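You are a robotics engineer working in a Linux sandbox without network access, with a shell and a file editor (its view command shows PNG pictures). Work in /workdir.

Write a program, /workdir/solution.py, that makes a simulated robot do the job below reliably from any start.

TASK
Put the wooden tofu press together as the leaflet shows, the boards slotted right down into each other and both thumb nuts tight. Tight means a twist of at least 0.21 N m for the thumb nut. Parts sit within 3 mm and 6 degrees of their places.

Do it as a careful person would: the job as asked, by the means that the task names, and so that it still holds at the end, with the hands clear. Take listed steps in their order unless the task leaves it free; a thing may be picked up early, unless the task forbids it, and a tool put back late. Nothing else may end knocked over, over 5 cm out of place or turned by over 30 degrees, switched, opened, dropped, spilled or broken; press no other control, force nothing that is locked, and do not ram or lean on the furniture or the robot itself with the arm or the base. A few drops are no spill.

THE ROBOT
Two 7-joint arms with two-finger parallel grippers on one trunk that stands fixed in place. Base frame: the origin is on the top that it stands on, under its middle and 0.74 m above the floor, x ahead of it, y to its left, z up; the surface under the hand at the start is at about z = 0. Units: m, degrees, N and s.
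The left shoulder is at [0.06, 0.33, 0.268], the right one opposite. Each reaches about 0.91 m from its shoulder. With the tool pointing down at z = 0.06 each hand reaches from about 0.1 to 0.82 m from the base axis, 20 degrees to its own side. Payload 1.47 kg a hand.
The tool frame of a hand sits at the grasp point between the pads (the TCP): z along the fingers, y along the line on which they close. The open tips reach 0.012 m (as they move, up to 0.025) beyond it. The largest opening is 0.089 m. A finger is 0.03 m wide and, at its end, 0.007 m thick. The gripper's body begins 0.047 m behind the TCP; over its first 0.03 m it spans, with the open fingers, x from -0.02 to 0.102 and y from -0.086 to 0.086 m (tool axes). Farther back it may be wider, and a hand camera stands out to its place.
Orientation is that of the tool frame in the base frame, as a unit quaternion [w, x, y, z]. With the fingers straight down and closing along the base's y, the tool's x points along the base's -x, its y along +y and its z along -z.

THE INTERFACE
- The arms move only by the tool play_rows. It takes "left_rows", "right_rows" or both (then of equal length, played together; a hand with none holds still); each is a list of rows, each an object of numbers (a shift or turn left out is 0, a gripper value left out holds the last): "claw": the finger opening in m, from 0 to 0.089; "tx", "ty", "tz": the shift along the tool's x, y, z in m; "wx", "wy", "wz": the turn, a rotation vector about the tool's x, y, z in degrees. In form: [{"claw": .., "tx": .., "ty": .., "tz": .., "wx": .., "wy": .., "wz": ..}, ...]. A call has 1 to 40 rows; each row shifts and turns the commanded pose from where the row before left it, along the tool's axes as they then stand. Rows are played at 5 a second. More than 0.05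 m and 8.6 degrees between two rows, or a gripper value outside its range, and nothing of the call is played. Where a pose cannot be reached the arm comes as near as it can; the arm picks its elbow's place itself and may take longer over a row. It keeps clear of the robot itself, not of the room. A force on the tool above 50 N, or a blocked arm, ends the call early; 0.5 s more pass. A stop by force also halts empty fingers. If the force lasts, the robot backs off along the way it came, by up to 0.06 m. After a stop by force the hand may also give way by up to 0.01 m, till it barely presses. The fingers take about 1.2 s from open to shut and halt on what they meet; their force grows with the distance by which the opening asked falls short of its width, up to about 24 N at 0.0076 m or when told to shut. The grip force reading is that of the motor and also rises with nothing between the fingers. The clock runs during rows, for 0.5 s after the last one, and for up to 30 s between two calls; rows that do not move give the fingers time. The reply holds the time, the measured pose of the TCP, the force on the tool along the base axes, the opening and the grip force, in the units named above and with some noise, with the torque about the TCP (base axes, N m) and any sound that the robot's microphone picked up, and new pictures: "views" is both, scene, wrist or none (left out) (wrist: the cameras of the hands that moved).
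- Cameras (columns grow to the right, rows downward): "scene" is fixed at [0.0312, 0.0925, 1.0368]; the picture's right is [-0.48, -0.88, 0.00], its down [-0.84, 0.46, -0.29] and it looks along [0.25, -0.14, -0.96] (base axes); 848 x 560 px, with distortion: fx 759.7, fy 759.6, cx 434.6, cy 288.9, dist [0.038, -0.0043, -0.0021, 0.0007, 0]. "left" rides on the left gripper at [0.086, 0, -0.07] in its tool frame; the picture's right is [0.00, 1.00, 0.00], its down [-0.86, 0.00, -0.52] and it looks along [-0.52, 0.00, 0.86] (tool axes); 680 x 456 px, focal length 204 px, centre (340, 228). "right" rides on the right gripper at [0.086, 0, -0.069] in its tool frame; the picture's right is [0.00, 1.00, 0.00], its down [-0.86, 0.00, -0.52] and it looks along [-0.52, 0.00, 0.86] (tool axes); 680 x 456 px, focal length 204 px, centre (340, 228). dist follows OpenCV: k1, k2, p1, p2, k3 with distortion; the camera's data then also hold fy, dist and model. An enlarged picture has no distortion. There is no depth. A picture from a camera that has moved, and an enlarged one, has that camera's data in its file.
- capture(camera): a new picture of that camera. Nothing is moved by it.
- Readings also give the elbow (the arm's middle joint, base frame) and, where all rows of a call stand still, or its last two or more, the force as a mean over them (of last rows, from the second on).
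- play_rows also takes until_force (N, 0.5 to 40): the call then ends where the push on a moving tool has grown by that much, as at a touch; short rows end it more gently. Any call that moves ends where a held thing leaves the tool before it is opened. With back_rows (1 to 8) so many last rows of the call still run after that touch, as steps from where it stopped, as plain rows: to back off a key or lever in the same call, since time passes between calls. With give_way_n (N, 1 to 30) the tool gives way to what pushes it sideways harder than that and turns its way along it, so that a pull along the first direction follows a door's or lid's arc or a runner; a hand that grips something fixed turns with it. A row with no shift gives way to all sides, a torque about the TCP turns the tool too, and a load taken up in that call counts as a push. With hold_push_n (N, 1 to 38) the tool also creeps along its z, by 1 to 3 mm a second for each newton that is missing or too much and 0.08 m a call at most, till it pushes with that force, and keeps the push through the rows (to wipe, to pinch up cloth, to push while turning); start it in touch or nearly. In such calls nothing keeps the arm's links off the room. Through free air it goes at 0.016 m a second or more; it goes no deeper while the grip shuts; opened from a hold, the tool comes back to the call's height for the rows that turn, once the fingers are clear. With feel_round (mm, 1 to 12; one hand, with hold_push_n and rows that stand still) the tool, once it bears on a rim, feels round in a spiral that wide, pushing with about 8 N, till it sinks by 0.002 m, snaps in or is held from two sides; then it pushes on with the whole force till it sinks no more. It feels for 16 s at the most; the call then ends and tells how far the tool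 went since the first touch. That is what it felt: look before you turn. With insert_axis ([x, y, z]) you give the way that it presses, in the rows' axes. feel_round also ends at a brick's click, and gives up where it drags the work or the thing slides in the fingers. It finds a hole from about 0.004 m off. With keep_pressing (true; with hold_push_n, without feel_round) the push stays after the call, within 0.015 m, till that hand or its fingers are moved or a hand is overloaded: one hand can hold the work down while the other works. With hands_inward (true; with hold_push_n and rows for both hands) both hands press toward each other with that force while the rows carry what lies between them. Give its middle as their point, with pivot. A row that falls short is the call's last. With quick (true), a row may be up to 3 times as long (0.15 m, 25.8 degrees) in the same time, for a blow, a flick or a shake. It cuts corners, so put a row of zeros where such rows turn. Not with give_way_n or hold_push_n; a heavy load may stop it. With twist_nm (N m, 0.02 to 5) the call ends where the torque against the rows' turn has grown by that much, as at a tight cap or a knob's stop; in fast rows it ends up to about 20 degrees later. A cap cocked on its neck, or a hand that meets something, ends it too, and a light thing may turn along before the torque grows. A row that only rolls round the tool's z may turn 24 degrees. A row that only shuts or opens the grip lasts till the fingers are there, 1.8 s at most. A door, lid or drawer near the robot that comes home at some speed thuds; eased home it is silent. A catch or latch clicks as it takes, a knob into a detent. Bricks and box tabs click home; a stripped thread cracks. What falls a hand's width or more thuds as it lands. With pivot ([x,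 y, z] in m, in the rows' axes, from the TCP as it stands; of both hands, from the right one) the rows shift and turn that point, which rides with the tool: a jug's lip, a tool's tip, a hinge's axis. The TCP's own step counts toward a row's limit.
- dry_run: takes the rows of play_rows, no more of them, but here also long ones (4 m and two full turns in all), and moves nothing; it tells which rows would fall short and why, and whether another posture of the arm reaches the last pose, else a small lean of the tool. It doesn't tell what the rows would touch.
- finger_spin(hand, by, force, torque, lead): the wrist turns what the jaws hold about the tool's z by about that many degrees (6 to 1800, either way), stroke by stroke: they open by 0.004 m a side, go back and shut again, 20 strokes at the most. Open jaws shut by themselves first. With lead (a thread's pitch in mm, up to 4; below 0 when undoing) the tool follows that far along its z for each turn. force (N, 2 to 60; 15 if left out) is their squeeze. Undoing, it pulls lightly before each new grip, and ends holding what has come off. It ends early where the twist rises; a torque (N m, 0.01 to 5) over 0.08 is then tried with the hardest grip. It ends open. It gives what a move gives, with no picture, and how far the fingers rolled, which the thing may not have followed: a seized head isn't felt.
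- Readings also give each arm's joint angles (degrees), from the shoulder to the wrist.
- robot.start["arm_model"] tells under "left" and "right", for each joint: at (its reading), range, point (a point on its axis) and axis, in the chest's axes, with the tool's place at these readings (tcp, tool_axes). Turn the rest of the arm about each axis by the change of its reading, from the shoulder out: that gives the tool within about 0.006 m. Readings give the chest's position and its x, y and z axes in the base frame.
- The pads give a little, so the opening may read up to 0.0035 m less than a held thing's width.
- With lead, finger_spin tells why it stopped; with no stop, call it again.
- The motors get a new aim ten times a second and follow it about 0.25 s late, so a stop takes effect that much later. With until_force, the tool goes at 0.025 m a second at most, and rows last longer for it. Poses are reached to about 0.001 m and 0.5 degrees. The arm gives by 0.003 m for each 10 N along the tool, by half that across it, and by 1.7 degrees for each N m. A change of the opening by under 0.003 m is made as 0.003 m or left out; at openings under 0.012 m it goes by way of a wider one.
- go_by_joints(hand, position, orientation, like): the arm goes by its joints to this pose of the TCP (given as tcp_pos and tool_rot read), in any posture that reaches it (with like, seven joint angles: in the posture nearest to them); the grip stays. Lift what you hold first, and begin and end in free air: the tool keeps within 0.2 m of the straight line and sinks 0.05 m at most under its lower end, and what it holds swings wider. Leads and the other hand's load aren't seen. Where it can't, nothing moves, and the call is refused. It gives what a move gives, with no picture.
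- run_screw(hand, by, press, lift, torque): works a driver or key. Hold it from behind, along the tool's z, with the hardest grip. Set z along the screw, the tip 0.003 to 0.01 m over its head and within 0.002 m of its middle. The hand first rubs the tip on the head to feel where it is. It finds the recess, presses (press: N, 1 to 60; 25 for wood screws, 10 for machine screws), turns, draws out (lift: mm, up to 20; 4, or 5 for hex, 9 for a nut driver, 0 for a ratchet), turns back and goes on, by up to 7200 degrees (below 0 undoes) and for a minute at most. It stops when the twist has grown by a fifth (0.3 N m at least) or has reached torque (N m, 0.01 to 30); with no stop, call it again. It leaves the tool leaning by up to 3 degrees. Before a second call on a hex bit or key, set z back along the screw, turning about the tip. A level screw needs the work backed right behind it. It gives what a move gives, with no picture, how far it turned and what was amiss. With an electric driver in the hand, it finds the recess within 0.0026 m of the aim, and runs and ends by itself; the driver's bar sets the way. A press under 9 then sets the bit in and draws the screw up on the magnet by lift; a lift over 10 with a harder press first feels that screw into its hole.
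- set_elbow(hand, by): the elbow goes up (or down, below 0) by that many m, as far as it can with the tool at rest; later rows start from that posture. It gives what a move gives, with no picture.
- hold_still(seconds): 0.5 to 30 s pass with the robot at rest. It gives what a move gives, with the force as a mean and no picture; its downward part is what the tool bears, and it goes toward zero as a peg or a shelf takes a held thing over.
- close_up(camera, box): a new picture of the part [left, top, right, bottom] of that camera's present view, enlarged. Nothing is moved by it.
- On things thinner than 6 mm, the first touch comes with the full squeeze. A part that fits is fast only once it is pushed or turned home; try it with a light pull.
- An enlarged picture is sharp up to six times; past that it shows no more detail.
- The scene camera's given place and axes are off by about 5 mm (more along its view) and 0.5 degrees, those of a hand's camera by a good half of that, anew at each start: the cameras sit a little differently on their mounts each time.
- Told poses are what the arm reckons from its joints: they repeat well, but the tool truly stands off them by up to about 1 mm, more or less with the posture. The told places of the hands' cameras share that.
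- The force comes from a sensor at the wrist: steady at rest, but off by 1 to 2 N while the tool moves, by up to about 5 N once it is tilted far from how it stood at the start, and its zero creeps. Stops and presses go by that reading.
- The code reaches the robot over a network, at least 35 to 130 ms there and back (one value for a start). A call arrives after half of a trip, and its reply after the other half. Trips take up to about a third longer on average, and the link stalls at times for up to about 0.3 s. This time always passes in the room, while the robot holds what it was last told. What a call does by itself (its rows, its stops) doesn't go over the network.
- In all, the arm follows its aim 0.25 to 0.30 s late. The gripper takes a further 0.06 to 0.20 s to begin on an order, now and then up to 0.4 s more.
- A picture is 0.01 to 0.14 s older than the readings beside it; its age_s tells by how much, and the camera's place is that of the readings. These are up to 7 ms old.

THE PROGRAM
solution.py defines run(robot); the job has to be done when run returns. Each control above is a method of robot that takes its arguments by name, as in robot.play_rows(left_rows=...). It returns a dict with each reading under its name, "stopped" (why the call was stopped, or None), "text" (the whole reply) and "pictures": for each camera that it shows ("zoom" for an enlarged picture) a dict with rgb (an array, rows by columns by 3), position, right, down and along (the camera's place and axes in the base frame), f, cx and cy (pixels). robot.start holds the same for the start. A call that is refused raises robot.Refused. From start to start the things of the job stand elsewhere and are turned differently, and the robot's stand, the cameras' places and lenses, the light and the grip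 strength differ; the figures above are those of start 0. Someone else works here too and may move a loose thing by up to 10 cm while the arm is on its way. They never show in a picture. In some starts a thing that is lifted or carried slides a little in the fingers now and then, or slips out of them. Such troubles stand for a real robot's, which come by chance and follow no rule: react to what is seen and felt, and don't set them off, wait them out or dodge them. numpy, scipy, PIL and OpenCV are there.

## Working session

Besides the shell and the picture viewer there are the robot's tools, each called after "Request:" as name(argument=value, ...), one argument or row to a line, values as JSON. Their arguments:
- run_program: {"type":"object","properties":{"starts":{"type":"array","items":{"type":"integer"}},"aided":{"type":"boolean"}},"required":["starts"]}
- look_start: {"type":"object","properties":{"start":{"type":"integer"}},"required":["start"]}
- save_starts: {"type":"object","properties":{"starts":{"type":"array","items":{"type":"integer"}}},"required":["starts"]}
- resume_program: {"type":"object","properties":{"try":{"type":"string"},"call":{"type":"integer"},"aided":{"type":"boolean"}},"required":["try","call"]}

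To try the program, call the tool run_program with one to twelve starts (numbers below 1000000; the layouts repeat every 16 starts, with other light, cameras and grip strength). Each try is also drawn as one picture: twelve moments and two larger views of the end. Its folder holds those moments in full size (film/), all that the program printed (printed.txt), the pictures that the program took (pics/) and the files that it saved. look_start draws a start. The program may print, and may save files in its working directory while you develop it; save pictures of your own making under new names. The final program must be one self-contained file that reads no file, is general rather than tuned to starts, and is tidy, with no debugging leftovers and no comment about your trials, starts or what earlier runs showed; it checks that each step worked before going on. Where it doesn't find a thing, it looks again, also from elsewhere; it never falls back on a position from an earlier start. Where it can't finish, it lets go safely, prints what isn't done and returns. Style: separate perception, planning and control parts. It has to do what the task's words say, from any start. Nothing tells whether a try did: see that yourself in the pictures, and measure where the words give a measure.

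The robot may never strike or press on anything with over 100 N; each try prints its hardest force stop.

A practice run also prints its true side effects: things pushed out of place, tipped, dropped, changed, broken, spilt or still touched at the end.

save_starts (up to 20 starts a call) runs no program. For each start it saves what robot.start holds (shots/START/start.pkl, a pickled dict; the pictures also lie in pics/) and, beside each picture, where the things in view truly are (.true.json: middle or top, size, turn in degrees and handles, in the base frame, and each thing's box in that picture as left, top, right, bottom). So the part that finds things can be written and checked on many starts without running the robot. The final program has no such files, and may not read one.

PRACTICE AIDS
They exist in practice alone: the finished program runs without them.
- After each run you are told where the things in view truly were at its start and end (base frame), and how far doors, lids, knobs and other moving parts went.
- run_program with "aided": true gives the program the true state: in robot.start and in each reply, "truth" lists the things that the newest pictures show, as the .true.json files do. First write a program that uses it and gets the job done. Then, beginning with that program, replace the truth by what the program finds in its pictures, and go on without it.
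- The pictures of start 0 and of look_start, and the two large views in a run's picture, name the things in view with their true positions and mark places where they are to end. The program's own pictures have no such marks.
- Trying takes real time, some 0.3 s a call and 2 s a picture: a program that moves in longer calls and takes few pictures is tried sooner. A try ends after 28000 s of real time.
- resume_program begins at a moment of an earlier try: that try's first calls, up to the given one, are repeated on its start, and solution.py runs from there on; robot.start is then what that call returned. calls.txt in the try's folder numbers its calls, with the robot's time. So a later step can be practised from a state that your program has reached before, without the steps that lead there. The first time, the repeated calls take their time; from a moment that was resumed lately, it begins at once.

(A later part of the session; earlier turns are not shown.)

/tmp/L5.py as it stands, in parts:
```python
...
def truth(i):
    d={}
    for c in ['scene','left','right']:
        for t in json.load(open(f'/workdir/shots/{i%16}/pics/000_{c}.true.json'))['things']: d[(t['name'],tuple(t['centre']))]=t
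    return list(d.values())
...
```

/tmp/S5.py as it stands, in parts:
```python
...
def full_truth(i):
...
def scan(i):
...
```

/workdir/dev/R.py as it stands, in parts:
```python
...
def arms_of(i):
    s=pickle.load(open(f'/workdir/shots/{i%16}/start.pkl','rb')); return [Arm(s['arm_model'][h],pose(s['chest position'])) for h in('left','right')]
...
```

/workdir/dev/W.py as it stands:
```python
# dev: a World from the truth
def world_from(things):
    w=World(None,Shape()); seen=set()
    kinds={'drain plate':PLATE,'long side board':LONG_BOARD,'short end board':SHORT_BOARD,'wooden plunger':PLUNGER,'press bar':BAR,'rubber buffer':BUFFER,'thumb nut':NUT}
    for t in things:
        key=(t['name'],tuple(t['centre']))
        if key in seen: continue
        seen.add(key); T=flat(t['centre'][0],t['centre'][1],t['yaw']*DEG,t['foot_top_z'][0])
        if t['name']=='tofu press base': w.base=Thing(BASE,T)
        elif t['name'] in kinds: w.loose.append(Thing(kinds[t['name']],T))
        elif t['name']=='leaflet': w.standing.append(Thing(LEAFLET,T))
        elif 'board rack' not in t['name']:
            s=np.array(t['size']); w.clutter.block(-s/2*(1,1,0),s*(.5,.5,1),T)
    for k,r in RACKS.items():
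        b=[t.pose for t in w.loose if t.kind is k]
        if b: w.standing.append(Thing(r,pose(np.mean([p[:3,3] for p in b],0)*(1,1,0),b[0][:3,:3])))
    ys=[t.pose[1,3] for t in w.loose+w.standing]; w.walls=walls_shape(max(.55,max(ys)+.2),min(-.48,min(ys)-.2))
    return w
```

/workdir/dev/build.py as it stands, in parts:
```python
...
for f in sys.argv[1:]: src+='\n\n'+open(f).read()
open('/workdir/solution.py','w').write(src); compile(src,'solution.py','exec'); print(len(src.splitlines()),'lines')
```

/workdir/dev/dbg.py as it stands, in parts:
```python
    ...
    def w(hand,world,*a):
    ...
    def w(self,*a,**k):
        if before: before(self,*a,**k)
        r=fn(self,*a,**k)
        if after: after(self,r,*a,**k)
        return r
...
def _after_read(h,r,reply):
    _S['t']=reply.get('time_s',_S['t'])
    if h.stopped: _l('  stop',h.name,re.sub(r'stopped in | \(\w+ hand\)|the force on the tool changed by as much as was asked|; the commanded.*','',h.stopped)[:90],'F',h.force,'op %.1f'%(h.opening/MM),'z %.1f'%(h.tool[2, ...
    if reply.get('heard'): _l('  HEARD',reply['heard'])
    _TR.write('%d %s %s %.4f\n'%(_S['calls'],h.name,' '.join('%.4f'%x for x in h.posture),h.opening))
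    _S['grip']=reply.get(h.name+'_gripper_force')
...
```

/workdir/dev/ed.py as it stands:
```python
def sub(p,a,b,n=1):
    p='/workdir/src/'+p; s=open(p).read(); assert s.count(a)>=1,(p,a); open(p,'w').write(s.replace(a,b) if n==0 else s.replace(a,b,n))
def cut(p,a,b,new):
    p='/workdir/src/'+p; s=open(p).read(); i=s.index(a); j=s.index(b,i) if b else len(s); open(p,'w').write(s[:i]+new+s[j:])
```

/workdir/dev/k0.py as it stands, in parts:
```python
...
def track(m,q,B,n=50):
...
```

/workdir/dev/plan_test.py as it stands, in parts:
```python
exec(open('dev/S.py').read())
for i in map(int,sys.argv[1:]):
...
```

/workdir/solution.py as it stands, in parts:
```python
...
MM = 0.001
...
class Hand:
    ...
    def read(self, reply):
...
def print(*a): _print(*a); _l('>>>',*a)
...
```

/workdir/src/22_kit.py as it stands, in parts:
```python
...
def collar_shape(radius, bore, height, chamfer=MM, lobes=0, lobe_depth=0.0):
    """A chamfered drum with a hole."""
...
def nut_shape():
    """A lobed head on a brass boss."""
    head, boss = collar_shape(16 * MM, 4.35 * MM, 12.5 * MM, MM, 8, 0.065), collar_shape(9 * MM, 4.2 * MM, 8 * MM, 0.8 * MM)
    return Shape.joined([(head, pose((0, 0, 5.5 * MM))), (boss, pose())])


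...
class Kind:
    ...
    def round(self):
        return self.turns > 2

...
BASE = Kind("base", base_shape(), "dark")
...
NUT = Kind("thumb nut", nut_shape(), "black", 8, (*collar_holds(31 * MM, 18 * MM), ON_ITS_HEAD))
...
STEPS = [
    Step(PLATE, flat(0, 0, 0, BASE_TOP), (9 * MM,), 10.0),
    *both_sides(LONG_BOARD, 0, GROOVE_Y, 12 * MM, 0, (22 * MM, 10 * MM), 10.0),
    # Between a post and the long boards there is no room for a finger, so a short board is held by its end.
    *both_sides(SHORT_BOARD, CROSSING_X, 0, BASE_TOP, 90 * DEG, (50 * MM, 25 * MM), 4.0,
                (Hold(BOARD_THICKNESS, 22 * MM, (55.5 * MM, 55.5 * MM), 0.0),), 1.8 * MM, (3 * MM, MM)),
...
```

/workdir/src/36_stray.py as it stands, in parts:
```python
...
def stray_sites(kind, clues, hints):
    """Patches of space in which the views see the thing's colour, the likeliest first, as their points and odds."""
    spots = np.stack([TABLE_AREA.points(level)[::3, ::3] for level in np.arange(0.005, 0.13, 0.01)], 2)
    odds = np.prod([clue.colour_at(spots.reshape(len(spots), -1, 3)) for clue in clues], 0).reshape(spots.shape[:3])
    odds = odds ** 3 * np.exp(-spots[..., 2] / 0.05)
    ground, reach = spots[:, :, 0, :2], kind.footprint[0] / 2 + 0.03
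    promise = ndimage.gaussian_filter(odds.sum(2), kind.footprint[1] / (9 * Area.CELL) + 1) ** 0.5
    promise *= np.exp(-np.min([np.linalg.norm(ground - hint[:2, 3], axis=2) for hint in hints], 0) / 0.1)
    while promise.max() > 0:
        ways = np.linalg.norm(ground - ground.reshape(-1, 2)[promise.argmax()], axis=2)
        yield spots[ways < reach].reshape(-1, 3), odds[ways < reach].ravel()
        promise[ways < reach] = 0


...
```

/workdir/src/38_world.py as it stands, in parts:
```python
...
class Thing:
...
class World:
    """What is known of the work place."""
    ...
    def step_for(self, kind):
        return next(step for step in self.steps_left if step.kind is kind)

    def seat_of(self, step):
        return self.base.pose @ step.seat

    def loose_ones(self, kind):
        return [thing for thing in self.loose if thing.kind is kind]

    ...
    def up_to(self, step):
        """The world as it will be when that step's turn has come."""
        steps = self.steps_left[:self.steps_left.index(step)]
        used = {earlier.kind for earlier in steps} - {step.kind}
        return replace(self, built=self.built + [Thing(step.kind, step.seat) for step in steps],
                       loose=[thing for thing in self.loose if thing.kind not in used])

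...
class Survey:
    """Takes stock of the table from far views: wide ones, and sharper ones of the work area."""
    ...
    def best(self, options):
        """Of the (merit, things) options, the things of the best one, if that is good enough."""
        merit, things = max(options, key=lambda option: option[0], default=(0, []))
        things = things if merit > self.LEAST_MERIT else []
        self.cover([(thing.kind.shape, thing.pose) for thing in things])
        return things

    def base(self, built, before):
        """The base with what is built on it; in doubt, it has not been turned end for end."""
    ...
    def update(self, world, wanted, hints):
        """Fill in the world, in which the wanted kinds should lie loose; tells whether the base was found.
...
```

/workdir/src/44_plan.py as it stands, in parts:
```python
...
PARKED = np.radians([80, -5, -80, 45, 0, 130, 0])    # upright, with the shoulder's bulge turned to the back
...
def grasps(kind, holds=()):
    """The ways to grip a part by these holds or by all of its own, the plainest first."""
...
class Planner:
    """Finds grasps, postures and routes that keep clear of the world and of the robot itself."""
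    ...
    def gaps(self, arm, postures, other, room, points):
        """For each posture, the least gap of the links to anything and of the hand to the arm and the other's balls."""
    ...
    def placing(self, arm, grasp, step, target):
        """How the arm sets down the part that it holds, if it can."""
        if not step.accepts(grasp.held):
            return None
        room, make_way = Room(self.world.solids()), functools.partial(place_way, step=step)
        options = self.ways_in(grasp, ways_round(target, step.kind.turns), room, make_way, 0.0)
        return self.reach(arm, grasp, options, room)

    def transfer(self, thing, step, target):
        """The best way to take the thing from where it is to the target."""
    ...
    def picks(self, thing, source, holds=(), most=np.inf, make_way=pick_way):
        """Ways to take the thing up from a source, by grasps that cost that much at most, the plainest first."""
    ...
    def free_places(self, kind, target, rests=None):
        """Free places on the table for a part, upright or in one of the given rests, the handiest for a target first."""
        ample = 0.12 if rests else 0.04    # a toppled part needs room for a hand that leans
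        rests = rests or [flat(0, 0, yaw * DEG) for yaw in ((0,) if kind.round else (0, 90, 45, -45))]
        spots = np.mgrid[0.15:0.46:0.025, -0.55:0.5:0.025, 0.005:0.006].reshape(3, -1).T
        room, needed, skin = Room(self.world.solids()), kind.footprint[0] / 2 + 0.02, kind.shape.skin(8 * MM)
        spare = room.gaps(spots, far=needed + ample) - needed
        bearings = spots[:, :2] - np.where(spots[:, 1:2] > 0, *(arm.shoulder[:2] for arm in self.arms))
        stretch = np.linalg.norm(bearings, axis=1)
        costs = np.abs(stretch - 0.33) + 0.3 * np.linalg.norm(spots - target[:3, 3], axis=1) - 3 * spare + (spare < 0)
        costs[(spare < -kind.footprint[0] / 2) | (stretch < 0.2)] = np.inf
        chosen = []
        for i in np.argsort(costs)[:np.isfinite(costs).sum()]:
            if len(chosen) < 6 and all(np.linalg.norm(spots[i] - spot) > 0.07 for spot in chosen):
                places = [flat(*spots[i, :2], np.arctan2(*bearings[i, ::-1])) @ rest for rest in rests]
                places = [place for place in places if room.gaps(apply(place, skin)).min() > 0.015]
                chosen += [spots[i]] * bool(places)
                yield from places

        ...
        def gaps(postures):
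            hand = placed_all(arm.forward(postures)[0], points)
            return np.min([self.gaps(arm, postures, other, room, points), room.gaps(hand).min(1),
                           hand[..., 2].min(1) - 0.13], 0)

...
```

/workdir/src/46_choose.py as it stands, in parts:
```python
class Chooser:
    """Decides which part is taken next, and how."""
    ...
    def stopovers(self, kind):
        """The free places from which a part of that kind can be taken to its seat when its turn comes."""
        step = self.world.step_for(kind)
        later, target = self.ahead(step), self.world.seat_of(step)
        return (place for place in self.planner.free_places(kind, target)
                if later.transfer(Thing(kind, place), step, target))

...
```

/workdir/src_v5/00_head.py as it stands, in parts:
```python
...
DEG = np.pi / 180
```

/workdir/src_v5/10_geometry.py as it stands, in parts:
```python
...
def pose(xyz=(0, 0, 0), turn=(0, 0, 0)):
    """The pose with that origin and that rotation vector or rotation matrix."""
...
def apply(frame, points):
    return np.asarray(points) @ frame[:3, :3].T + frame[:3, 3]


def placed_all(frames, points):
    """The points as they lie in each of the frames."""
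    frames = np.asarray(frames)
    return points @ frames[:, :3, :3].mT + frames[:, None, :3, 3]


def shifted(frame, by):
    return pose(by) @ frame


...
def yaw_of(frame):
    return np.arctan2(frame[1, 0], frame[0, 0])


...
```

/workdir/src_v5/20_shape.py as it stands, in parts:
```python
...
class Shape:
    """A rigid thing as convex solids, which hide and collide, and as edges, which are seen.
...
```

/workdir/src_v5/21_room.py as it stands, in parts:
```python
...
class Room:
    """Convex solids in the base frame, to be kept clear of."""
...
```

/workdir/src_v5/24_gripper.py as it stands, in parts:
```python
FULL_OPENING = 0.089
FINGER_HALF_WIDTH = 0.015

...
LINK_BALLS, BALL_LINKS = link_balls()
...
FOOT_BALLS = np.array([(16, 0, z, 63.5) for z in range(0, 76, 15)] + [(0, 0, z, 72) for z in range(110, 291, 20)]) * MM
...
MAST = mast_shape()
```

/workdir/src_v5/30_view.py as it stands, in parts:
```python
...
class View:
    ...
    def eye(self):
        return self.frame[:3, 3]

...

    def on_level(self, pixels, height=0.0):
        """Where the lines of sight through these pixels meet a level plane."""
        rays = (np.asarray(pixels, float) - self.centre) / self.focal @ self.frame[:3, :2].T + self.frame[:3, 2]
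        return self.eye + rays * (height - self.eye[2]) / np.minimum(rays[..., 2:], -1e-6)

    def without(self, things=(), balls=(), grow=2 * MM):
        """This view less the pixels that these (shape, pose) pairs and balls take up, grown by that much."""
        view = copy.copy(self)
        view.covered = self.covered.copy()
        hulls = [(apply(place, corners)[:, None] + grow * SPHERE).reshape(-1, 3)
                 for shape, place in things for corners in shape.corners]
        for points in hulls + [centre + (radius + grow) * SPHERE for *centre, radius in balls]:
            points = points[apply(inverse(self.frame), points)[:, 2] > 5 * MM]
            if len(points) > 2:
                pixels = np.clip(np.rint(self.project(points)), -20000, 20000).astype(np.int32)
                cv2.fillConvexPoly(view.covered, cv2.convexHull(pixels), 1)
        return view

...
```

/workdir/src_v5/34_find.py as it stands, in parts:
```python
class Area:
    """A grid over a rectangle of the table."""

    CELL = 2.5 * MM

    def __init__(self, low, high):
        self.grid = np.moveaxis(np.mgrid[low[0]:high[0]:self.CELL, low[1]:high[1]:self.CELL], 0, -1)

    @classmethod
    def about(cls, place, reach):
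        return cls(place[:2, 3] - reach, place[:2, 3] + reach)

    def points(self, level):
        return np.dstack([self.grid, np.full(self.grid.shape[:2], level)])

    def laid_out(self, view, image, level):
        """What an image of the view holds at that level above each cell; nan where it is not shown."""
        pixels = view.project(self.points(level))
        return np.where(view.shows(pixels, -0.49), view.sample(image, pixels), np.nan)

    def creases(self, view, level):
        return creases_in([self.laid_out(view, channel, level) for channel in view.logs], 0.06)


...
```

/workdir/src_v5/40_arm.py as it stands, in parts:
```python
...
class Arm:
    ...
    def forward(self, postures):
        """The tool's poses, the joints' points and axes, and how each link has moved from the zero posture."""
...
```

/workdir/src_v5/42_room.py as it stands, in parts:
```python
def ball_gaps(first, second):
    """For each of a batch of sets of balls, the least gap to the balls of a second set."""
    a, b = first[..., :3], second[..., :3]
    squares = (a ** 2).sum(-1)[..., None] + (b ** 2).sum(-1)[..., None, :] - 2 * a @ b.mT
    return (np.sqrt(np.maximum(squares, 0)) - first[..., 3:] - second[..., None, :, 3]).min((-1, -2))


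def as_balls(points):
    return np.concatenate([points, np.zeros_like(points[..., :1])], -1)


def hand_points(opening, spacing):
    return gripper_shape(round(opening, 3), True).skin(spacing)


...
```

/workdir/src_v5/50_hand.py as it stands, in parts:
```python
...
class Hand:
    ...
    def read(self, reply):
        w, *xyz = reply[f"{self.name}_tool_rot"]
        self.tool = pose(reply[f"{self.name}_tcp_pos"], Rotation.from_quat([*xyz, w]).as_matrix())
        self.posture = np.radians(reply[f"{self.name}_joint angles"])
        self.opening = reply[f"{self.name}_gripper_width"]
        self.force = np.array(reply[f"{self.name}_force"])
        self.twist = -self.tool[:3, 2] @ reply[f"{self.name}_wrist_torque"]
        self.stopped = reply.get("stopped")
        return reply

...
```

```bash
cd /workdir; cat > /tmp/e.py <<'E'
exec(open('/workdir/dev/ed.py').read())
sub('22_kit.py',"""    head, boss = collar_shape(16 * MM, 4.35 * MM, 12.5 * MM, MM, 8, 0.065), collar_shape(9 * MM, 4.2 * MM, 8 * MM, 0.8 * MM)
""","""    head = collar_shape(16 * MM, 4.35 * MM, 12.5 * MM, lobes=8, lobe_depth=0.065)
    boss = collar_shape(9 * MM, 4.2 * MM, 8 * MM, chamfer=0.8 * MM)
""")
sub('44_plan.py','"""Free places on the table for a part, upright or in one of the given rests, the handiest for a target first."""','"""Free places on the table for a part, upright or in the given rests, the handiest for a target first."""')
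sub('36_stray.py',"odds = odds ** 3 * np.exp(-spots[..., 2] / 0.05)","odds = odds ** 3 * np.exp(-spots[..., 2] / 0.05) + 1e-20")
E
python3 /tmp/e.py; python3 dev/build.py; cat > dev/unused.py <<'E'
import ast,re,collections
s=open('/workdir/solution.py').read(); t=ast.parse(s)
words=collections.Counter(re.findall(r'[A-Za-z_]\w*',re.sub(r'""".*?"""|#[^\n]*','',s,flags=re.S)))
print('once:',[w for w in {n.name for n in ast.walk(t) if isinstance(n,(ast.FunctionDef,ast.ClassDef))}|{n.id for n in ast.walk(t) if isinstance(n,ast.Name) and isinstance(n.ctx,ast.Store)}|{n.attr for n in ast.walk(t) if isinstance(n,ast.Attribute) and isinstance(n.ctx,ast.Store)}|{a.name for n in ast.walk(t) if isinstance(n,(ast.Import,ast.ImportFrom)) for a in n.names} if words[w]==1])
for f in ast.walk(t):
    if isinstance(f,ast.FunctionDef):
        loads={n.id for n in ast.walk(f) if isinstance(n,ast.Name) and isinstance(n.ctx,ast.Load)}
        un=[a.arg for a in f.args.args if a.arg not in loads and a.arg not in('self','cls')]+[n.id for n in ast.walk(f) if isinstance(n,ast.Name) and isinstance(n.ctx,ast.Store) and n.id not in loads and n.id!='_']
        if un: print(f.name,un)
print('long',[i+1 for i,l in enumerate(s.split('\n')) if len(l)>120])
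E
python3 dev/unused.py; sed -n 85,133p src/34_find.py; sed -n 1,16p src/36_stray.py
```

```text
2692 lines
once: ['about', 'on_level', 'numpy', 'FULL_OPENING', 'force']
long []
def likely_places(kind, views, area, count):
    """The places that look most like the thing, as (score, pose) pairs."""
    filling = mean_where_shown([np.minimum(*(area.laid_out(view, view.colours[kind.colour], level)
                                             for level in (0.0, kind.slab))) for view in views])
    creases = mean_where_shown([area.creases(view, kind.slab) for view in views])
    yaws = [0] if kind.round else np.arange(-115, -64, 2) * DEG if kind is LEAFLET else np.arange(0, 180, 4) * DEG
    scores = np.array([likeness(kind, yaw, filling, creases) for yaw in yaws])
    best, places = scores.max(0), []
    while len(places) < count and best.max() > 0.1:
        cell = np.unravel_index(best.argmax(), best.shape)
        yaw = yaws[scores[:, *cell].argmax()]
        places.append((float(best[cell]), flat(*area.grid[cell], yaw)))
        middle = apply(places[-1][1], (0, -kind.footprint[2], 0))[:2]
        best[beyond_footprint(kind, yaw, area.grid - middle) < 10 * MM] = 0
    return places


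def nearest_fit(views, shape, place, sigma, blockers=()):
    """Fit a thing in each far view by itself, since they disagree a little, and keep the most telling fit."""
    fits = [(fit_edges([view], shape, place, sigma, None, blockers), distance(view.frame, place)) for view in views]
    return max(fits, key=lambda pair: pair[0].count * pair[0].support / pair[1])[0]


def fit_from_afar(kind, views, place, doubt=6 * MM):
    """Fit a thing that stands level."""
    return nearest_fit(views, kind.shape, place, [40 * MM if kind is LEAFLET else doubt, doubt, 0.5 * MM, 0, 0,
                                                  20 * DEG * (kind is NUT) if kind.round else doubt / 0.14])


def find(kind, views, area, count=3):
    """Fits of the thing at its likeliest places, as (merit, fit) pairs."""
    fits = [(score, fit_from_afar(kind, views, place)) for score, place in likely_places(kind, views, area, count)]
    return [(score * fit.support ** 2, fit) for score, fit in fits]


def find_clutter(views):
    """Blocks over whatever still shows on the table; at the back, where leaflets stand, they are tall."""
    area, patch = Area((0.02, -0.8), (0.62, 0.8)), np.ones((11, 11), np.uint8)
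    layers = [np.abs(area.creases(view, 0.0)) for view in views]
    busy = [cv2.morphologyEx(np.uint8(layer > 0.5), cv2.MORPH_CLOSE, patch) | np.isnan(layer) for layer in layers]
    taken = cv2.morphologyEx(np.uint8(np.all(busy, 0) & np.isfinite(layers).any(0)), cv2.MORPH_OPEN, patch[:5, :5])
    cells, clutter = area.grid[taken > 0], Shape()
    squares = np.floor(cells / 0.1)
    for square in np.unique(squares, axis=0):
        inside = cells[(squares == square).all(1)]
        if len(inside) > 40:
            low, high = inside.min(0) - 6 * MM, inside.max(0) + 6 * MM
            clutter.block((*low, 0), (*high, 0.35 if low[0] > 0.48 else 0.09))
    return clutter
class Clues:
    """What a far view tells about a thing that may lie anyhow, beside or on the known (shape, pose) pairs."""

    BLURS = (3.0, 1.5, 0.7)    # pixels of the small picture

    def __init__(self, view, kind, known):
        self.view = view
        hidden, taken = (mask[::2, ::2] > 0 for mask in (view.covered, view.without(known).covered))
        colour = view.colours[kind.colour]
        self.filling = np.float32(np.where(hidden, 0.4, np.where(taken, 0.3 + 0.4 * colour, colour)))
        explained = np.zeros(hidden.shape, bool)
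        for shape, place in known:
            columns, rows = np.int32(seen_edges(view, shape, place)[1] / 2).T
            explained[rows, columns] = True
        creases = creases_in(view.logs, 0.04) * ~(hidden | ndimage.binary_dilation(explained, np.ones((3, 3))))
        creases = np.float32(np.dstack([creases.real, creases.imag]))
```

```bash
cd /workdir; cat > /tmp/e.py <<'E'
exec(open('/workdir/dev/ed.py').read())
sub('36_stray.py'," / 0.05) + 1e-20"," / 0.05)")
sub('36_stray.py',"odds[ways < reach].ravel()","odds[ways < reach].ravel() + 1e-20")
cut('34_find.py',"    @classmethod\n    def about","    def points","")
cut('30_view.py',"    def on_level","    def without","")
sub('24_gripper.py',"FULL_OPENING = 0.089\n","")
sub('50_hand.py',"""        self.force = np.array(reply[f"{self.name}_force"])\n""","")
E
python3 /tmp/e.py; sed -i "s/^    _S\['t'\]=reply.get('time_s',_S\['t'\])/&; h.force=np.array(reply[h.name+'_force'])/" dev/dbg.py; grep -n "h.force=" dev/dbg.py; python3 dev/build.py; python3 dev/unused.py; sleep 500; cat /tmp/p2.txt
```

```text
59:    _S['t']=reply.get('time_s',_S['t']); h.force=np.array(reply[h.name+'_force'])
2681 lines
once: ['numpy']
long []
0 drain R c1.3/0.6 r11 15s | short R c3.3/0.0 r11 2s total 61s
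1 drain L c1.1/0.6 r11 55s | short R c3.5/0.0 r21 2s total 104s
2 drain R c1.1/0.6 r11 26s | long  R c1.4/0.2 r11 16s | short R c3.6/0.0 r21 2s | ASIDE [-0.03  0.24]->[0.32 0.12] buffe L c0.8/0.6 r33 35s total 115s
3 drain R c1.4/0.6 r11 21s | short L c3.5/0.0 r11 1s | ASIDE [0.07 0.02]->[0.38 0.22] buffe L c1.4/1.2 r11 12s total 67s
4 drain L c1.0/0.6 r11 15s | short R c4.1/0.0 r21 40s | ASIDE [ 0.19 -0.4 ]->[0.32 0.15] short R c0.9/0.6 r11 13s | plung R c1.5/0.7 r11 17s total 116s
6 drain R c1.1/0.6 r11 23s | short R c3.4/0.0 r11 1s total 56s
7 drain R c1.4/0.6 r11 16s | short R c3.4/0.0 r21 1s total 46s
Traceback (most recent call last):
  File "/workdir/dev/plan_test.py", line 20, in <module>
    r2=P.route(tr.arm,tr.pick.posture,pl.posture,PARKED,pts)
                                      ^^^^^^^^^^
AttributeError: 'NoneType' object has no attribute 'posture'
```

```bash
cd /workdir; sed -i 's/^        r2=P.route(tr.arm,tr.pick.posture,pl.posture/        if not pl: print(i,out,o,k.name,tr.cost,tr.thing.pose[:3,3],"NO PLACE"); break\n&/' dev/plan_test.py; (OMP_NUM_THREADS=1 python3 dev/plan_test.py 11 12 13 15 > /tmp/p3.txt 2>&1 &); OMP_NUM_THREADS=1 timeout 280 python3 dev/plan_test.py 8; sed "s#dev/S.py#/tmp/S5.py#" dev/plan_test.py > /tmp/plan5.py; OMP_NUM_THREADS=1 timeout 280 python3 /tmp/plan5.py 8; cat /tmp/p3.txt
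```

```text
8 ['drain R c2.5/0.6 r12 44s', 'long  R c1.6/0.3 r11 30s', 'short R c3.4/0.0 r21 1s'] ASIDE [ 0.1  -0.01]->None  thumb nut 0.4072295534659191 [ 0.098 -0.007 -0.   ] NO PLACE
8 drain R c2.5/0.6 r12 44s | long  R c1.6/0.3 r11 30s | short R c3.4/0.0 r21 1s total 140s
8 ['drain R c2.5/0.6 r12 43s', 'long  R c1.6/0.3 r11 29s', 'short R c3.4/0.0 r21 1s'] ASIDE [ 0.1  -0.01]->None  thumb nut 0.4072295534659191 [ 0.098 -0.007 -0.   ] NO PLACE
8 drain R c2.5/0.6 r12 43s | long  R c1.6/0.3 r11 29s | short R c3.4/0.0 r21 1s total 137s
11 drain R c1.4/0.6 r11 38s | short R c3.8/0.0 r11 27s | short R c5.6/3.0 r21 1s | ASIDE [ 0.09 -0.04]->[ 0.38 -0.43] buffe R c0.8/0.6 r11 8s | ASIDE [ 0.17 -0.26]->[ 0.38 -0.43] thumb R c1.8/0.6 r11 32s total 129s
12 drain R c1.1/0.6 r11 29s | short R c3.3/0.0 r11 1s total 66s
13 drain L c1.4/0.6 r33 30s | short R c3.6/0.0 r21 1s total 72s
```

```bash
cd /workdir; cat > dev/t10.py <<'E'
exec(open('/workdir/dev/R.py').read())
i=8; wide,til=scan(i); w=world_from(full_truth(i)); w2=World(w.walls,Shape()); Survey(wide,til).update(w2,[st.kind for st in STEPS],[]); w=w2
print([(t.kind.name,(t.pose[:3,3]/MM).round().tolist(),round(yaw_of(t.pose)/DEG)) for t in [w.base]+w.loose+w.standing]); print([(c.min(0).round(2),c.max(0).round(2)) for c in w.clutter.corners])
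st=w.step_for(NUT); w=w.up_to(st); P=Planner(arms_of(i),w); C=Chooser(P)
for t in w.loose_ones(NUT):
    print(t.pose[:3,3],[(round(p.cost,1),p.arm.side,round(np.degrees(np.arctan2(p.grasp.held[0,2],-p.grasp.held[2,2])))) for p in itertools.islice(P.picks(t,t.pose),8)])
    for s in STEPS[-2:]:
        tr=P.transfer(t,s,w.seat_of(s)); print('   ',w.seat_of(s)[:3,3],tr and (tr.cost,tr.arm.side))
print([p[:2,3] for p in P.free_places(NUT,w.seat_of(st))]); print([p[:2,3] for p in C.stopovers(NUT)])
E
OMP_NUM_THREADS=1 python3 dev/t10.py; grep -l "" runs/*start{40,56,72}/log.txt | while read f; do echo $f; grep -E "TAKE thumb|>>>" $f | cut -c1-150; done; cat /tmp/p3.txt | tail -1
```

```text
[('base', [102.0, 164.0, -1.0], 163), ('long board', [346.0, -40.0, 10.0], 173), ('long board', [340.0, -82.0, 10.0], 173), ('short board', [403.0, -176.0, 10.0], 150), ('short board', [382.0, -212.0, 10.0], 150), ('plunger', [376.0, 374.0, -0.0], 69), ('press bar', [352.0, 136.0, -0.0], 71), ('drain plate', [206.0, 326.0, 0.0], 63), ('buffer', [263.0, 214.0, -0.0], 0), ('buffer', [437.0, 165.0, -0.0], 0), ('thumb nut', [149.0, -100.0, -0.0], 4), ('thumb nut', [98.0, -7.0, -0.0], -16), ('leaflet', [588.0, 117.0, -0.0], -94), ('long rack', [343.0, -61.0, -0.0], 173), ('short rack', [392.0, -194.0, -0.0], 150)]
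[(array([ 0.1, -0.4,  0. ]), array([ 0.13, -0.36,  0.09])), (array([0.18, 0.62, 0.  ]), array([0.21, 0.71, 0.09])), (array([0.16, 0.7 , 0.  ]), array([0.21, 0.75, 0.09])), (array([0.2, 0.5, 0. ]), array([0.3 , 0.6 , 0.09])), (array([0.2 , 0.59, 0.  ]), array([0.3 , 0.71, 0.09])), (array([0.2, 0.7, 0. ]), array([0.3 , 0.8 , 0.09])), (array([0.29, 0.5 , 0.  ]), array([0.37, 0.6 , 0.09])), (array([0.29, 0.59, 0.  ]), array([0.4 , 0.71, 0.09])), (array([0.29, 0.7 , 0.  ]), array([0.4 , 0.8 , 0.09])), (array([0.39, 0.68, 0.  ]), array([0.44, 0.71, 0.09])), (array([0.39, 0.7 , 0.  ]), array([0.47, 0.8 , 0.09])), (array([ 0.57, -0.51,  0.  ]), array([ 0.61, -0.49,  0.35])), (array([0.5 , 0.58, 0.  ]), array([0.56, 0.6 , 0.35])), (array([0.49, 0.59, 0.  ]), array([0.58, 0.71, 0.35])), (array([0.49, 0.7 , 0.  ]), array([0.59, 0.8 , 0.35]))]
[ 0.149 -0.1   -0.   ] [(np.float64(0.1), np.float64(1.0), 0), (np.float64(0.3), np.float64(1.0), -10), (np.float64(0.6), np.float64(-1.0), -10), (np.float64(0.3), np.float64(1.0), 10), (np.float64(0.9), np.float64(-1.0), 10), (np.float64(0.5), np.float64(1.0), -20), (np.float64(0.4), np.float64(-1.0), -20), (np.float64(0.6), np.float64(1.0), 20)]
    [0.186 0.137 0.124] (np.float64(0.3281813215461155), np.float64(1.0))
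    [0.018 0.19  0.124] None
[ 0.098 -0.007 -0.   ] [(np.float64(0.7), np.float64(1.0), -20), (np.float64(0.8), np.float64(-1.0), -20), (np.float64(0.7), np.float64(1.0), 20), (np.float64(0.9), np.float64(-1.0), 20), (np.float64(0.6), np.float64(1.0), -30), (np.float64(0.7), np.float64(-1.0), -30), (np.float64(0.7), np.float64(1.0), 30), (np.float64(0.8), np.float64(-1.0), 30)]
    [0.186 0.137 0.124] None
    [0.018 0.19  0.124] None
[array([0.275, 0.075]), array([0.325, 0.125]), array([0.375, 0.225]), array([ 0.175, -0.025]), array([0.375, 0.3  ]), array([0.375, 0.375])]
[array([0.275, 0.075]), array([0.325, 0.125]), array([0.375, 0.225]), array([ 0.175, -0.025]), array([0.375, 0.3  ]), array([0.375, 0.375])]
runs/036_start40/log.txt
runs/031_start56/log.txt
 284  460.3 >>> Setback: the buffer is not where it was.
 358  570.5 == TAKE thumb nut left cost 0.3 [145.14 -96.08   0.04] grasp [0. 0.]
 459  744.4 >>> Setback: the thumb nut does not sit right.
 472  749.8 == TAKE thumb nut left cost 0.6 [93.53 -3.12  0.03] grasp [  5.38 -30.  ]
 492  811.8 == TAKE thumb nut left cost 0.2 [274.71  74.76   0.  ] grasp [0. 0.]
 619  975.3 >>> Setback: the thumb nut does not go in.
 748 1141.0 >>> Setback: the thumb nut does not go in.
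 877 1307.3 >>> Setback: the thumb nut does not go in.
1004 1468.4 >>> Setback: the thumb nut does not go in.
1133 1631.4 >>> Setback: the thumb nut does not go in.
1145 1660.8 >>> Not built in: thumb nut, thumb nut.
runs/035_start56/log.txt
 344  548.1 == TAKE thumb nut left cost 0.3 [145.46 -95.43   0.04] grasp [0. 0.]
 448  727.9 == TAKE thumb nut left cost 0.6 [94.14 -2.5   0.03] grasp [  5.38 -30.  ]
 468  775.8 == TAKE thumb nut right cost 1.1 [150.7   -0.26   0.  ] grasp [0. 0.]
 582  969.0 >>> The press is together.
runs/037_start72/log.txt
 375  619.1 == TAKE thumb nut left cost 0.3 [ 146.39 -100.9     0.01] grasp [0. 0.]
 484  807.7 == TAKE thumb nut left cost 0.7 [95.26 -8.61 -0.01] grasp [  5.38 -30.  ]
 504  858.0 == TAKE thumb nut right cost 1.1 [150.   0.   0.] grasp [0. 0.]
 615 1053.5 >>> The press is together.
13 drain L c1.4/0.6 r33 30s | short R c3.6/0.0 r21 1s total 72s
```

```bash
cd /workdir; ls runs/037_start72 runs/035_start56 | head -30; cat > dev/t11.py <<'E'
exec(open('/workdir/dev/R.py').read())
for f in sorted(glob.glob('runs/0[34]*/track.txt')):
    run=f.split('/')[1]; st=int(run.split('start')[1]); arms=arms_of(st); feet=np.vstack([FOOT_BALLS+(*a.shoulder[:2],0,0) for a in arms])
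    tr=[l.split() for l in open(f)]; best=[]
    for t in tr:
        arm=arms[t[1]=='right']; q=np.array(t[2:9],float); tool=arm.forward(q[None])[0][0]
        if np.linalg.norm(tool[:2,3]-feet[:,:2],axis=1).min()>.25: continue
        op=float(t[9]) if len(t)>9 else .04
        hp=hand_points(max(op,0),.01); pts=apply(tool,hp); D=np.linalg.norm(pts[:,None]-feet[:,:3],axis=2)-feet[:,3]; i,j=np.unravel_index(D.argmin(),D.shape)
        best.append((D.min(),t[0],t[1],(hp[i]/MM).round(),(feet[j]/MM).round(),op))
    if best:
        b=min(best,key=lambda b:b[0])
        if b[0]<.012: print(run,'%.1f'%(b[0]/MM),*b[1:])
E
OMP_NUM_THREADS=1 python3 dev/t11.py; tail -1 /tmp/p3.txt
```

```text
runs/035_start56:
calls.txt
d
film
film.png
log.txt
pics
printed.txt
solution.py

runs/037_start72:
calls.txt
d
film
film.png
log.txt
pics
printed.txt
solution.py
track.txt
037_start72 5.5 41 right [-12. -76. -49.] [ 60. 330. 290.  72.] 0.0568
037_start73 2.6 665 left [-15.   8.  24.] [  60. -330.  190.   72.] 0.0
037_start74 4.4 33 right [-57. -16. -81.] [ 60. 330. 150.  72.] 0.0
037_start78 0.0 526 right [-15.  -8.  24.] [  60. -330.  190.   72.] 0.0
037_start79 0.0 321 left [ 12. -67. -41.] [  76. -330.   75.   64.] 0.036
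040_start78 4.5 31 right [-15.  22.  23.] [  76. -330.   45.   64.] 0.0452
041_start78 2.8 105 left [-57.  -7. -81.] [  60. -330.  130.   72.] 0.0452
042_start73 4.8 485 left [-57. -16. -81.] [  60. -330.  150.   72.] 0.0451
042_start74 -3.4 607 left [112.  13. -87.] [ 60. 330. 250.  72.] 0.0359
042_start78 2.7 496 left [-57.  -7. -81.] [  60. -330.  150.   72.] 0.032
042_start89 4.2 539 left [-57. -16. -81.] [  60. -330.  130.   72.] 0.032
042_start90 -3.7 496 left [112.  13. -87.] [ 60. 330. 250.  72.] 0.0361
042_start94 3.4 506 left [-57.  -7. -81.] [  60. -330.  130.   72.] 0.032
043_start3 3.7 134 left [-57.   2. -81.] [  60. -330.  250.   72.] 0.0429
13 drain L c1.4/0.6 r33 30s | short R c3.6/0.0 r21 1s total 72s
```

```bash
cd /workdir; grep -E "SURVEY" runs/037_start72/log.txt | head -1 | cut -c1-100; cat > dev/t12.py <<'E'
exec(open('/workdir/dev/R.py').read())
arms=arms_of(8); arm=arms[1]; P=Planner(arms,None); other=arms[0].balls(PARKED[None])[0][0]
tr=[l.split() for l in open('runs/037_start72/track.txt')]
Q=np.array([t[2:9] for t in tr if 525<int(t[0])<610 and t[1]=='right'],float); print(np.degrees(Q[:12]).round())
balls,tools=arm.balls(Q); moving,hand=balls[:,BALL_LINKS>=2],as_balls(placed_all(tools,hand_points(.045,.025)))
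print(tools[5,:3,3])
for n,g in dict(links_other=ball_gaps(moving,other),own=ball_gaps(balls[:,BALL_LINKS>=5],balls[:,BALL_LINKS<=2]),hand_other=ball_gaps(hand,other),feet=ball_gaps(hand,P.feet),hand_own=ball_gaps(hand,balls[:,BALL_LINKS<=3]),mast=Room([(MAST,np.eye(4))]).gaps(moving[...,:3],moving[...,3]).min(1)).items(): print(n,(g.min()/MM).round(1))
w=world_from(full_truth(8)); print(w.base.pose[:3,3],yaw_of(w.base.pose)/DEG); 
for dx in (0,.003,.006):
  for st in STEPS[-4:]:
    w2=w.up_to(st); w2.base=Thing(BASE,shifted(w.base.pose,(dx,dx,0))); P=Planner(arms,w2); g=grasps(st.kind,st.holds)[0]
    print(dx,st.kind.name,w2.seat_of(st)[:2,3],[(r:=P.placing(a,g,st,w2.seat_of(st))) and round(r.cost,1) for a in arms])
E
OMP_NUM_THREADS=1 python3 dev/t12.py
```

```text
  26   17.3 SURVEY#1 True [('base', 100.0, 162.0, 163), ('long bo', 344.0, -41.0, 173), ('long bo', 
[[  74.   15.   22.  110.   -6.   57. -153.]
 [  74.   15.   22.  110.   -7.   56. -153.]
 [  81.   14.   14.  111.   -4.   56.  -65.]
 [  69.   16.   27.  110.   -8.   56. -152.]
 [  69.   16.   27.  112.   -9.   54. -152.]
 [  80.   15.   16.  112.   -5.   54.  -64.]
 [  71.   15.   25.  112.   -8.   54. -152.]
 [  79.   15.   17.  112.   -5.   54.  -64.]
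 [  70.   15.   27.  112.   -9.   54. -152.]
 [  81.   15.   15.  112.   -5.   54.  -64.]
 [  71.   15.   25.  112.   -8.   54. -152.]
 [  79.   15.   17.  112.   -5.   54.  -64.]]
[0.018 0.189 0.154]
links_other 39.8
own 177.4
hand_other 14.7
feet 3.5
hand_own 316.7
mast 49.3
[0.101 0.163 0.   ] 163.0
0 buffer [0.185 0.137] [np.float64(0.2), np.float64(0.1)]
0 buffer [0.017 0.189] [None, None]
0 thumb nut [0.185 0.137] [np.float64(0.2), np.float64(0.1)]
0 thumb nut [0.017 0.189] [None, None]
0.003 buffer [0.188 0.14 ] [np.float64(0.2), np.float64(0.1)]
0.003 buffer [0.02  0.192] [None, None]
0.003 thumb nut [0.188 0.14 ] [np.float64(0.2), np.float64(0.1)]
0.003 thumb nut [0.02  0.192] [None, None]
0.006 buffer [0.191 0.143] [np.float64(0.2), np.float64(0.1)]
0.006 buffer [0.023 0.195] [None, None]
0.006 thumb nut [0.191 0.143] [np.float64(0.2), np.float64(0.1)]
0.006 thumb nut [0.023 0.195] [None, None]
```

```bash
cd /workdir; cat > dev/t13.py <<'E'
exec(open('/workdir/dev/R.py').read())
for i in range(16):
    T=truth(i) if i==11 else full_truth(i)
    print(i,' '.join('%s(%d,%d,%d)'%({'tofu press base':'BASE','drain plate':'pl','wooden plunger':'pg','press bar':'bar','rubber buffer':'b','thumb nut':'n','long board rack':'LR','short board rack':'SR','leaflet':'leaf'}[t['name']],t['centre'][0]*1e3,t['centre'][1]*1e3,t['yaw']%180) for t in sorted(T,key=lambda t:t['name'][1:]) if t['name'] in('tofu press base','drain plate','wooden plunger','press bar','rubber buffer','thumb nut','long board rack','short board rack')))
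E
OMP_NUM_THREADS=1 python3 dev/t13.py; grep -hE "not where it was|base is not" runs/03[5-9]*/printed.txt runs/04[0-2]*/printed.txt | sort | uniq -c; tail -1 /tmp/p3.txt
```

```text
0 SR(361,-323,114) n(212,-161,72) n(147,-216,69) BASE(266,10,79) LR(402,-170,86) pg(423,221,87) pl(169,215,93) bar(451,-2,95) b(342,241,53) b(212,302,35)
1 SR(312,-302,103) n(79,-102,173) n(83,-153,99) BASE(199,28,160) LR(325,-166,84) pg(420,225,62) pl(260,236,124) bar(381,14,102) b(185,-115,107) b(113,188,31)
2 SR(263,-364,80) n(39,-95,127) n(147,-223,81) BASE(211,-56,90) LR(270,-234,86) pg(346,179,13) pl(203,185,130) bar(329,-44,79) b(-31,235,0) b(198,91,173)
3 SR(318,-297,94) n(120,-142,148) n(169,-233,76) BASE(273,28,100) LR(364,-165,101) pg(348,270,160) pl(69,206,105) bar(408,68,94) b(148,46,154) b(74,15,145)
4 SR(199,-421,111) n(191,-275,71) n(314,-378,78) BASE(268,-62,78) LR(379,-284,92) pg(135,213,47) pl(373,162,146) bar(380,-85,90) b(422,-129,113) b(129,-31,61)
5 n(131,-165,49) n(191,-145,78) BASE(269,6,86) LR(351,-175,86) pg(402,311,12) pl(254,263,7) bar(388,43,94) b(283,195,64) b(87,208,27)
6 SR(364,-404,62) n(58,-129,178) n(170,-243,81) BASE(277,-91,90) LR(348,-273,86) pg(376,203,45) pl(232,137,103) bar(408,-23,90) b(110,-80,112) b(114,55,106)
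7 SR(373,-309,92) n(116,-190,4) n(269,-257,82) BASE(225,46,87) LR(337,-182,91) pg(356,262,68) pl(207,337,128) bar(370,69,96) b(430,25,28) b(179,-123,129)
8 n(147,-99,5) n(96,-7,71) BASE(101,163,163) LR(341,-60,83) pg(374,373,69) pl(203,327,63) bar(351,136,71) b(435,165,143) b(262,214,146)
9 SR(245,-572,73) n(112,-252,168) n(116,-436,103) BASE(269,-245,89) LR(356,-419,94) pg(445,29,98) pl(207,-59,103) bar(391,-169,101) b(438,-321,101) b(328,-8,124)
10 n(157,-20,109) n(107,-82,98) BASE(204,132,91) pg(385,302,2) pl(171,312,76) bar(359,120,96) b(182,435,172) b(240,397,115)
11 SR(214,-432,107) n(18,-160,33) n(173,-265,114) BASE(262,-106,92) LR(348,-280,88) pg(437,204,65) pl(227,228,36) bar(394,13,79) b(86,-36,28) b(176,52,145)
12 SR(296,-378,98) n(229,-179,54) n(177,-269,115) BASE(265,7,90) LR(355,-215,98) pg(469,156,170) pl(147,171,170) bar(377,-39,80) b(150,-76,134) b(442,-4,177)
13 SR(269,-338,87) n(112,-109,166) n(170,-205,161) BASE(214,-41,86) LR(315,-226,83) pg(325,181,41) pl(-42,111,148) bar(351,-42,66) b(169,108,86) b(202,271,87)
14 SR(346,-362,113) n(132,-153,68) n(95,-249,70) BASE(255,-35,90) LR(330,-228,98) pg(406,172,96) pl(113,85,70) bar(392,-5,72) b(223,200,175) b(149,-22,51)
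15 SR(417,-548,107) n(120,-458,143) n(252,-519,64) BASE(261,-207,93) LR(364,-410,91) pg(405,18,59) pl(148,80,41) bar(381,-236,88) b(168,-262,99) b(457,-168,167)
      1 Setback the plunger is not where it was
      1 Setback: the base is not where it was.
      6 Setback: the buffer is not where it was.
      1 Setback: the drain plate is not where it was.
      5 Setback: the thumb nut is not where it was.
15 drain L c1.7/0.8 r11 41s | short R c3.4/0.0 r11 1s | buffe L c3.5/0.7 r12 51s | ASIDE [ 0.12 -0.46]->[ 0.2  -0.03] thumb R c0.7/0.6 r11 5s total 145s
```

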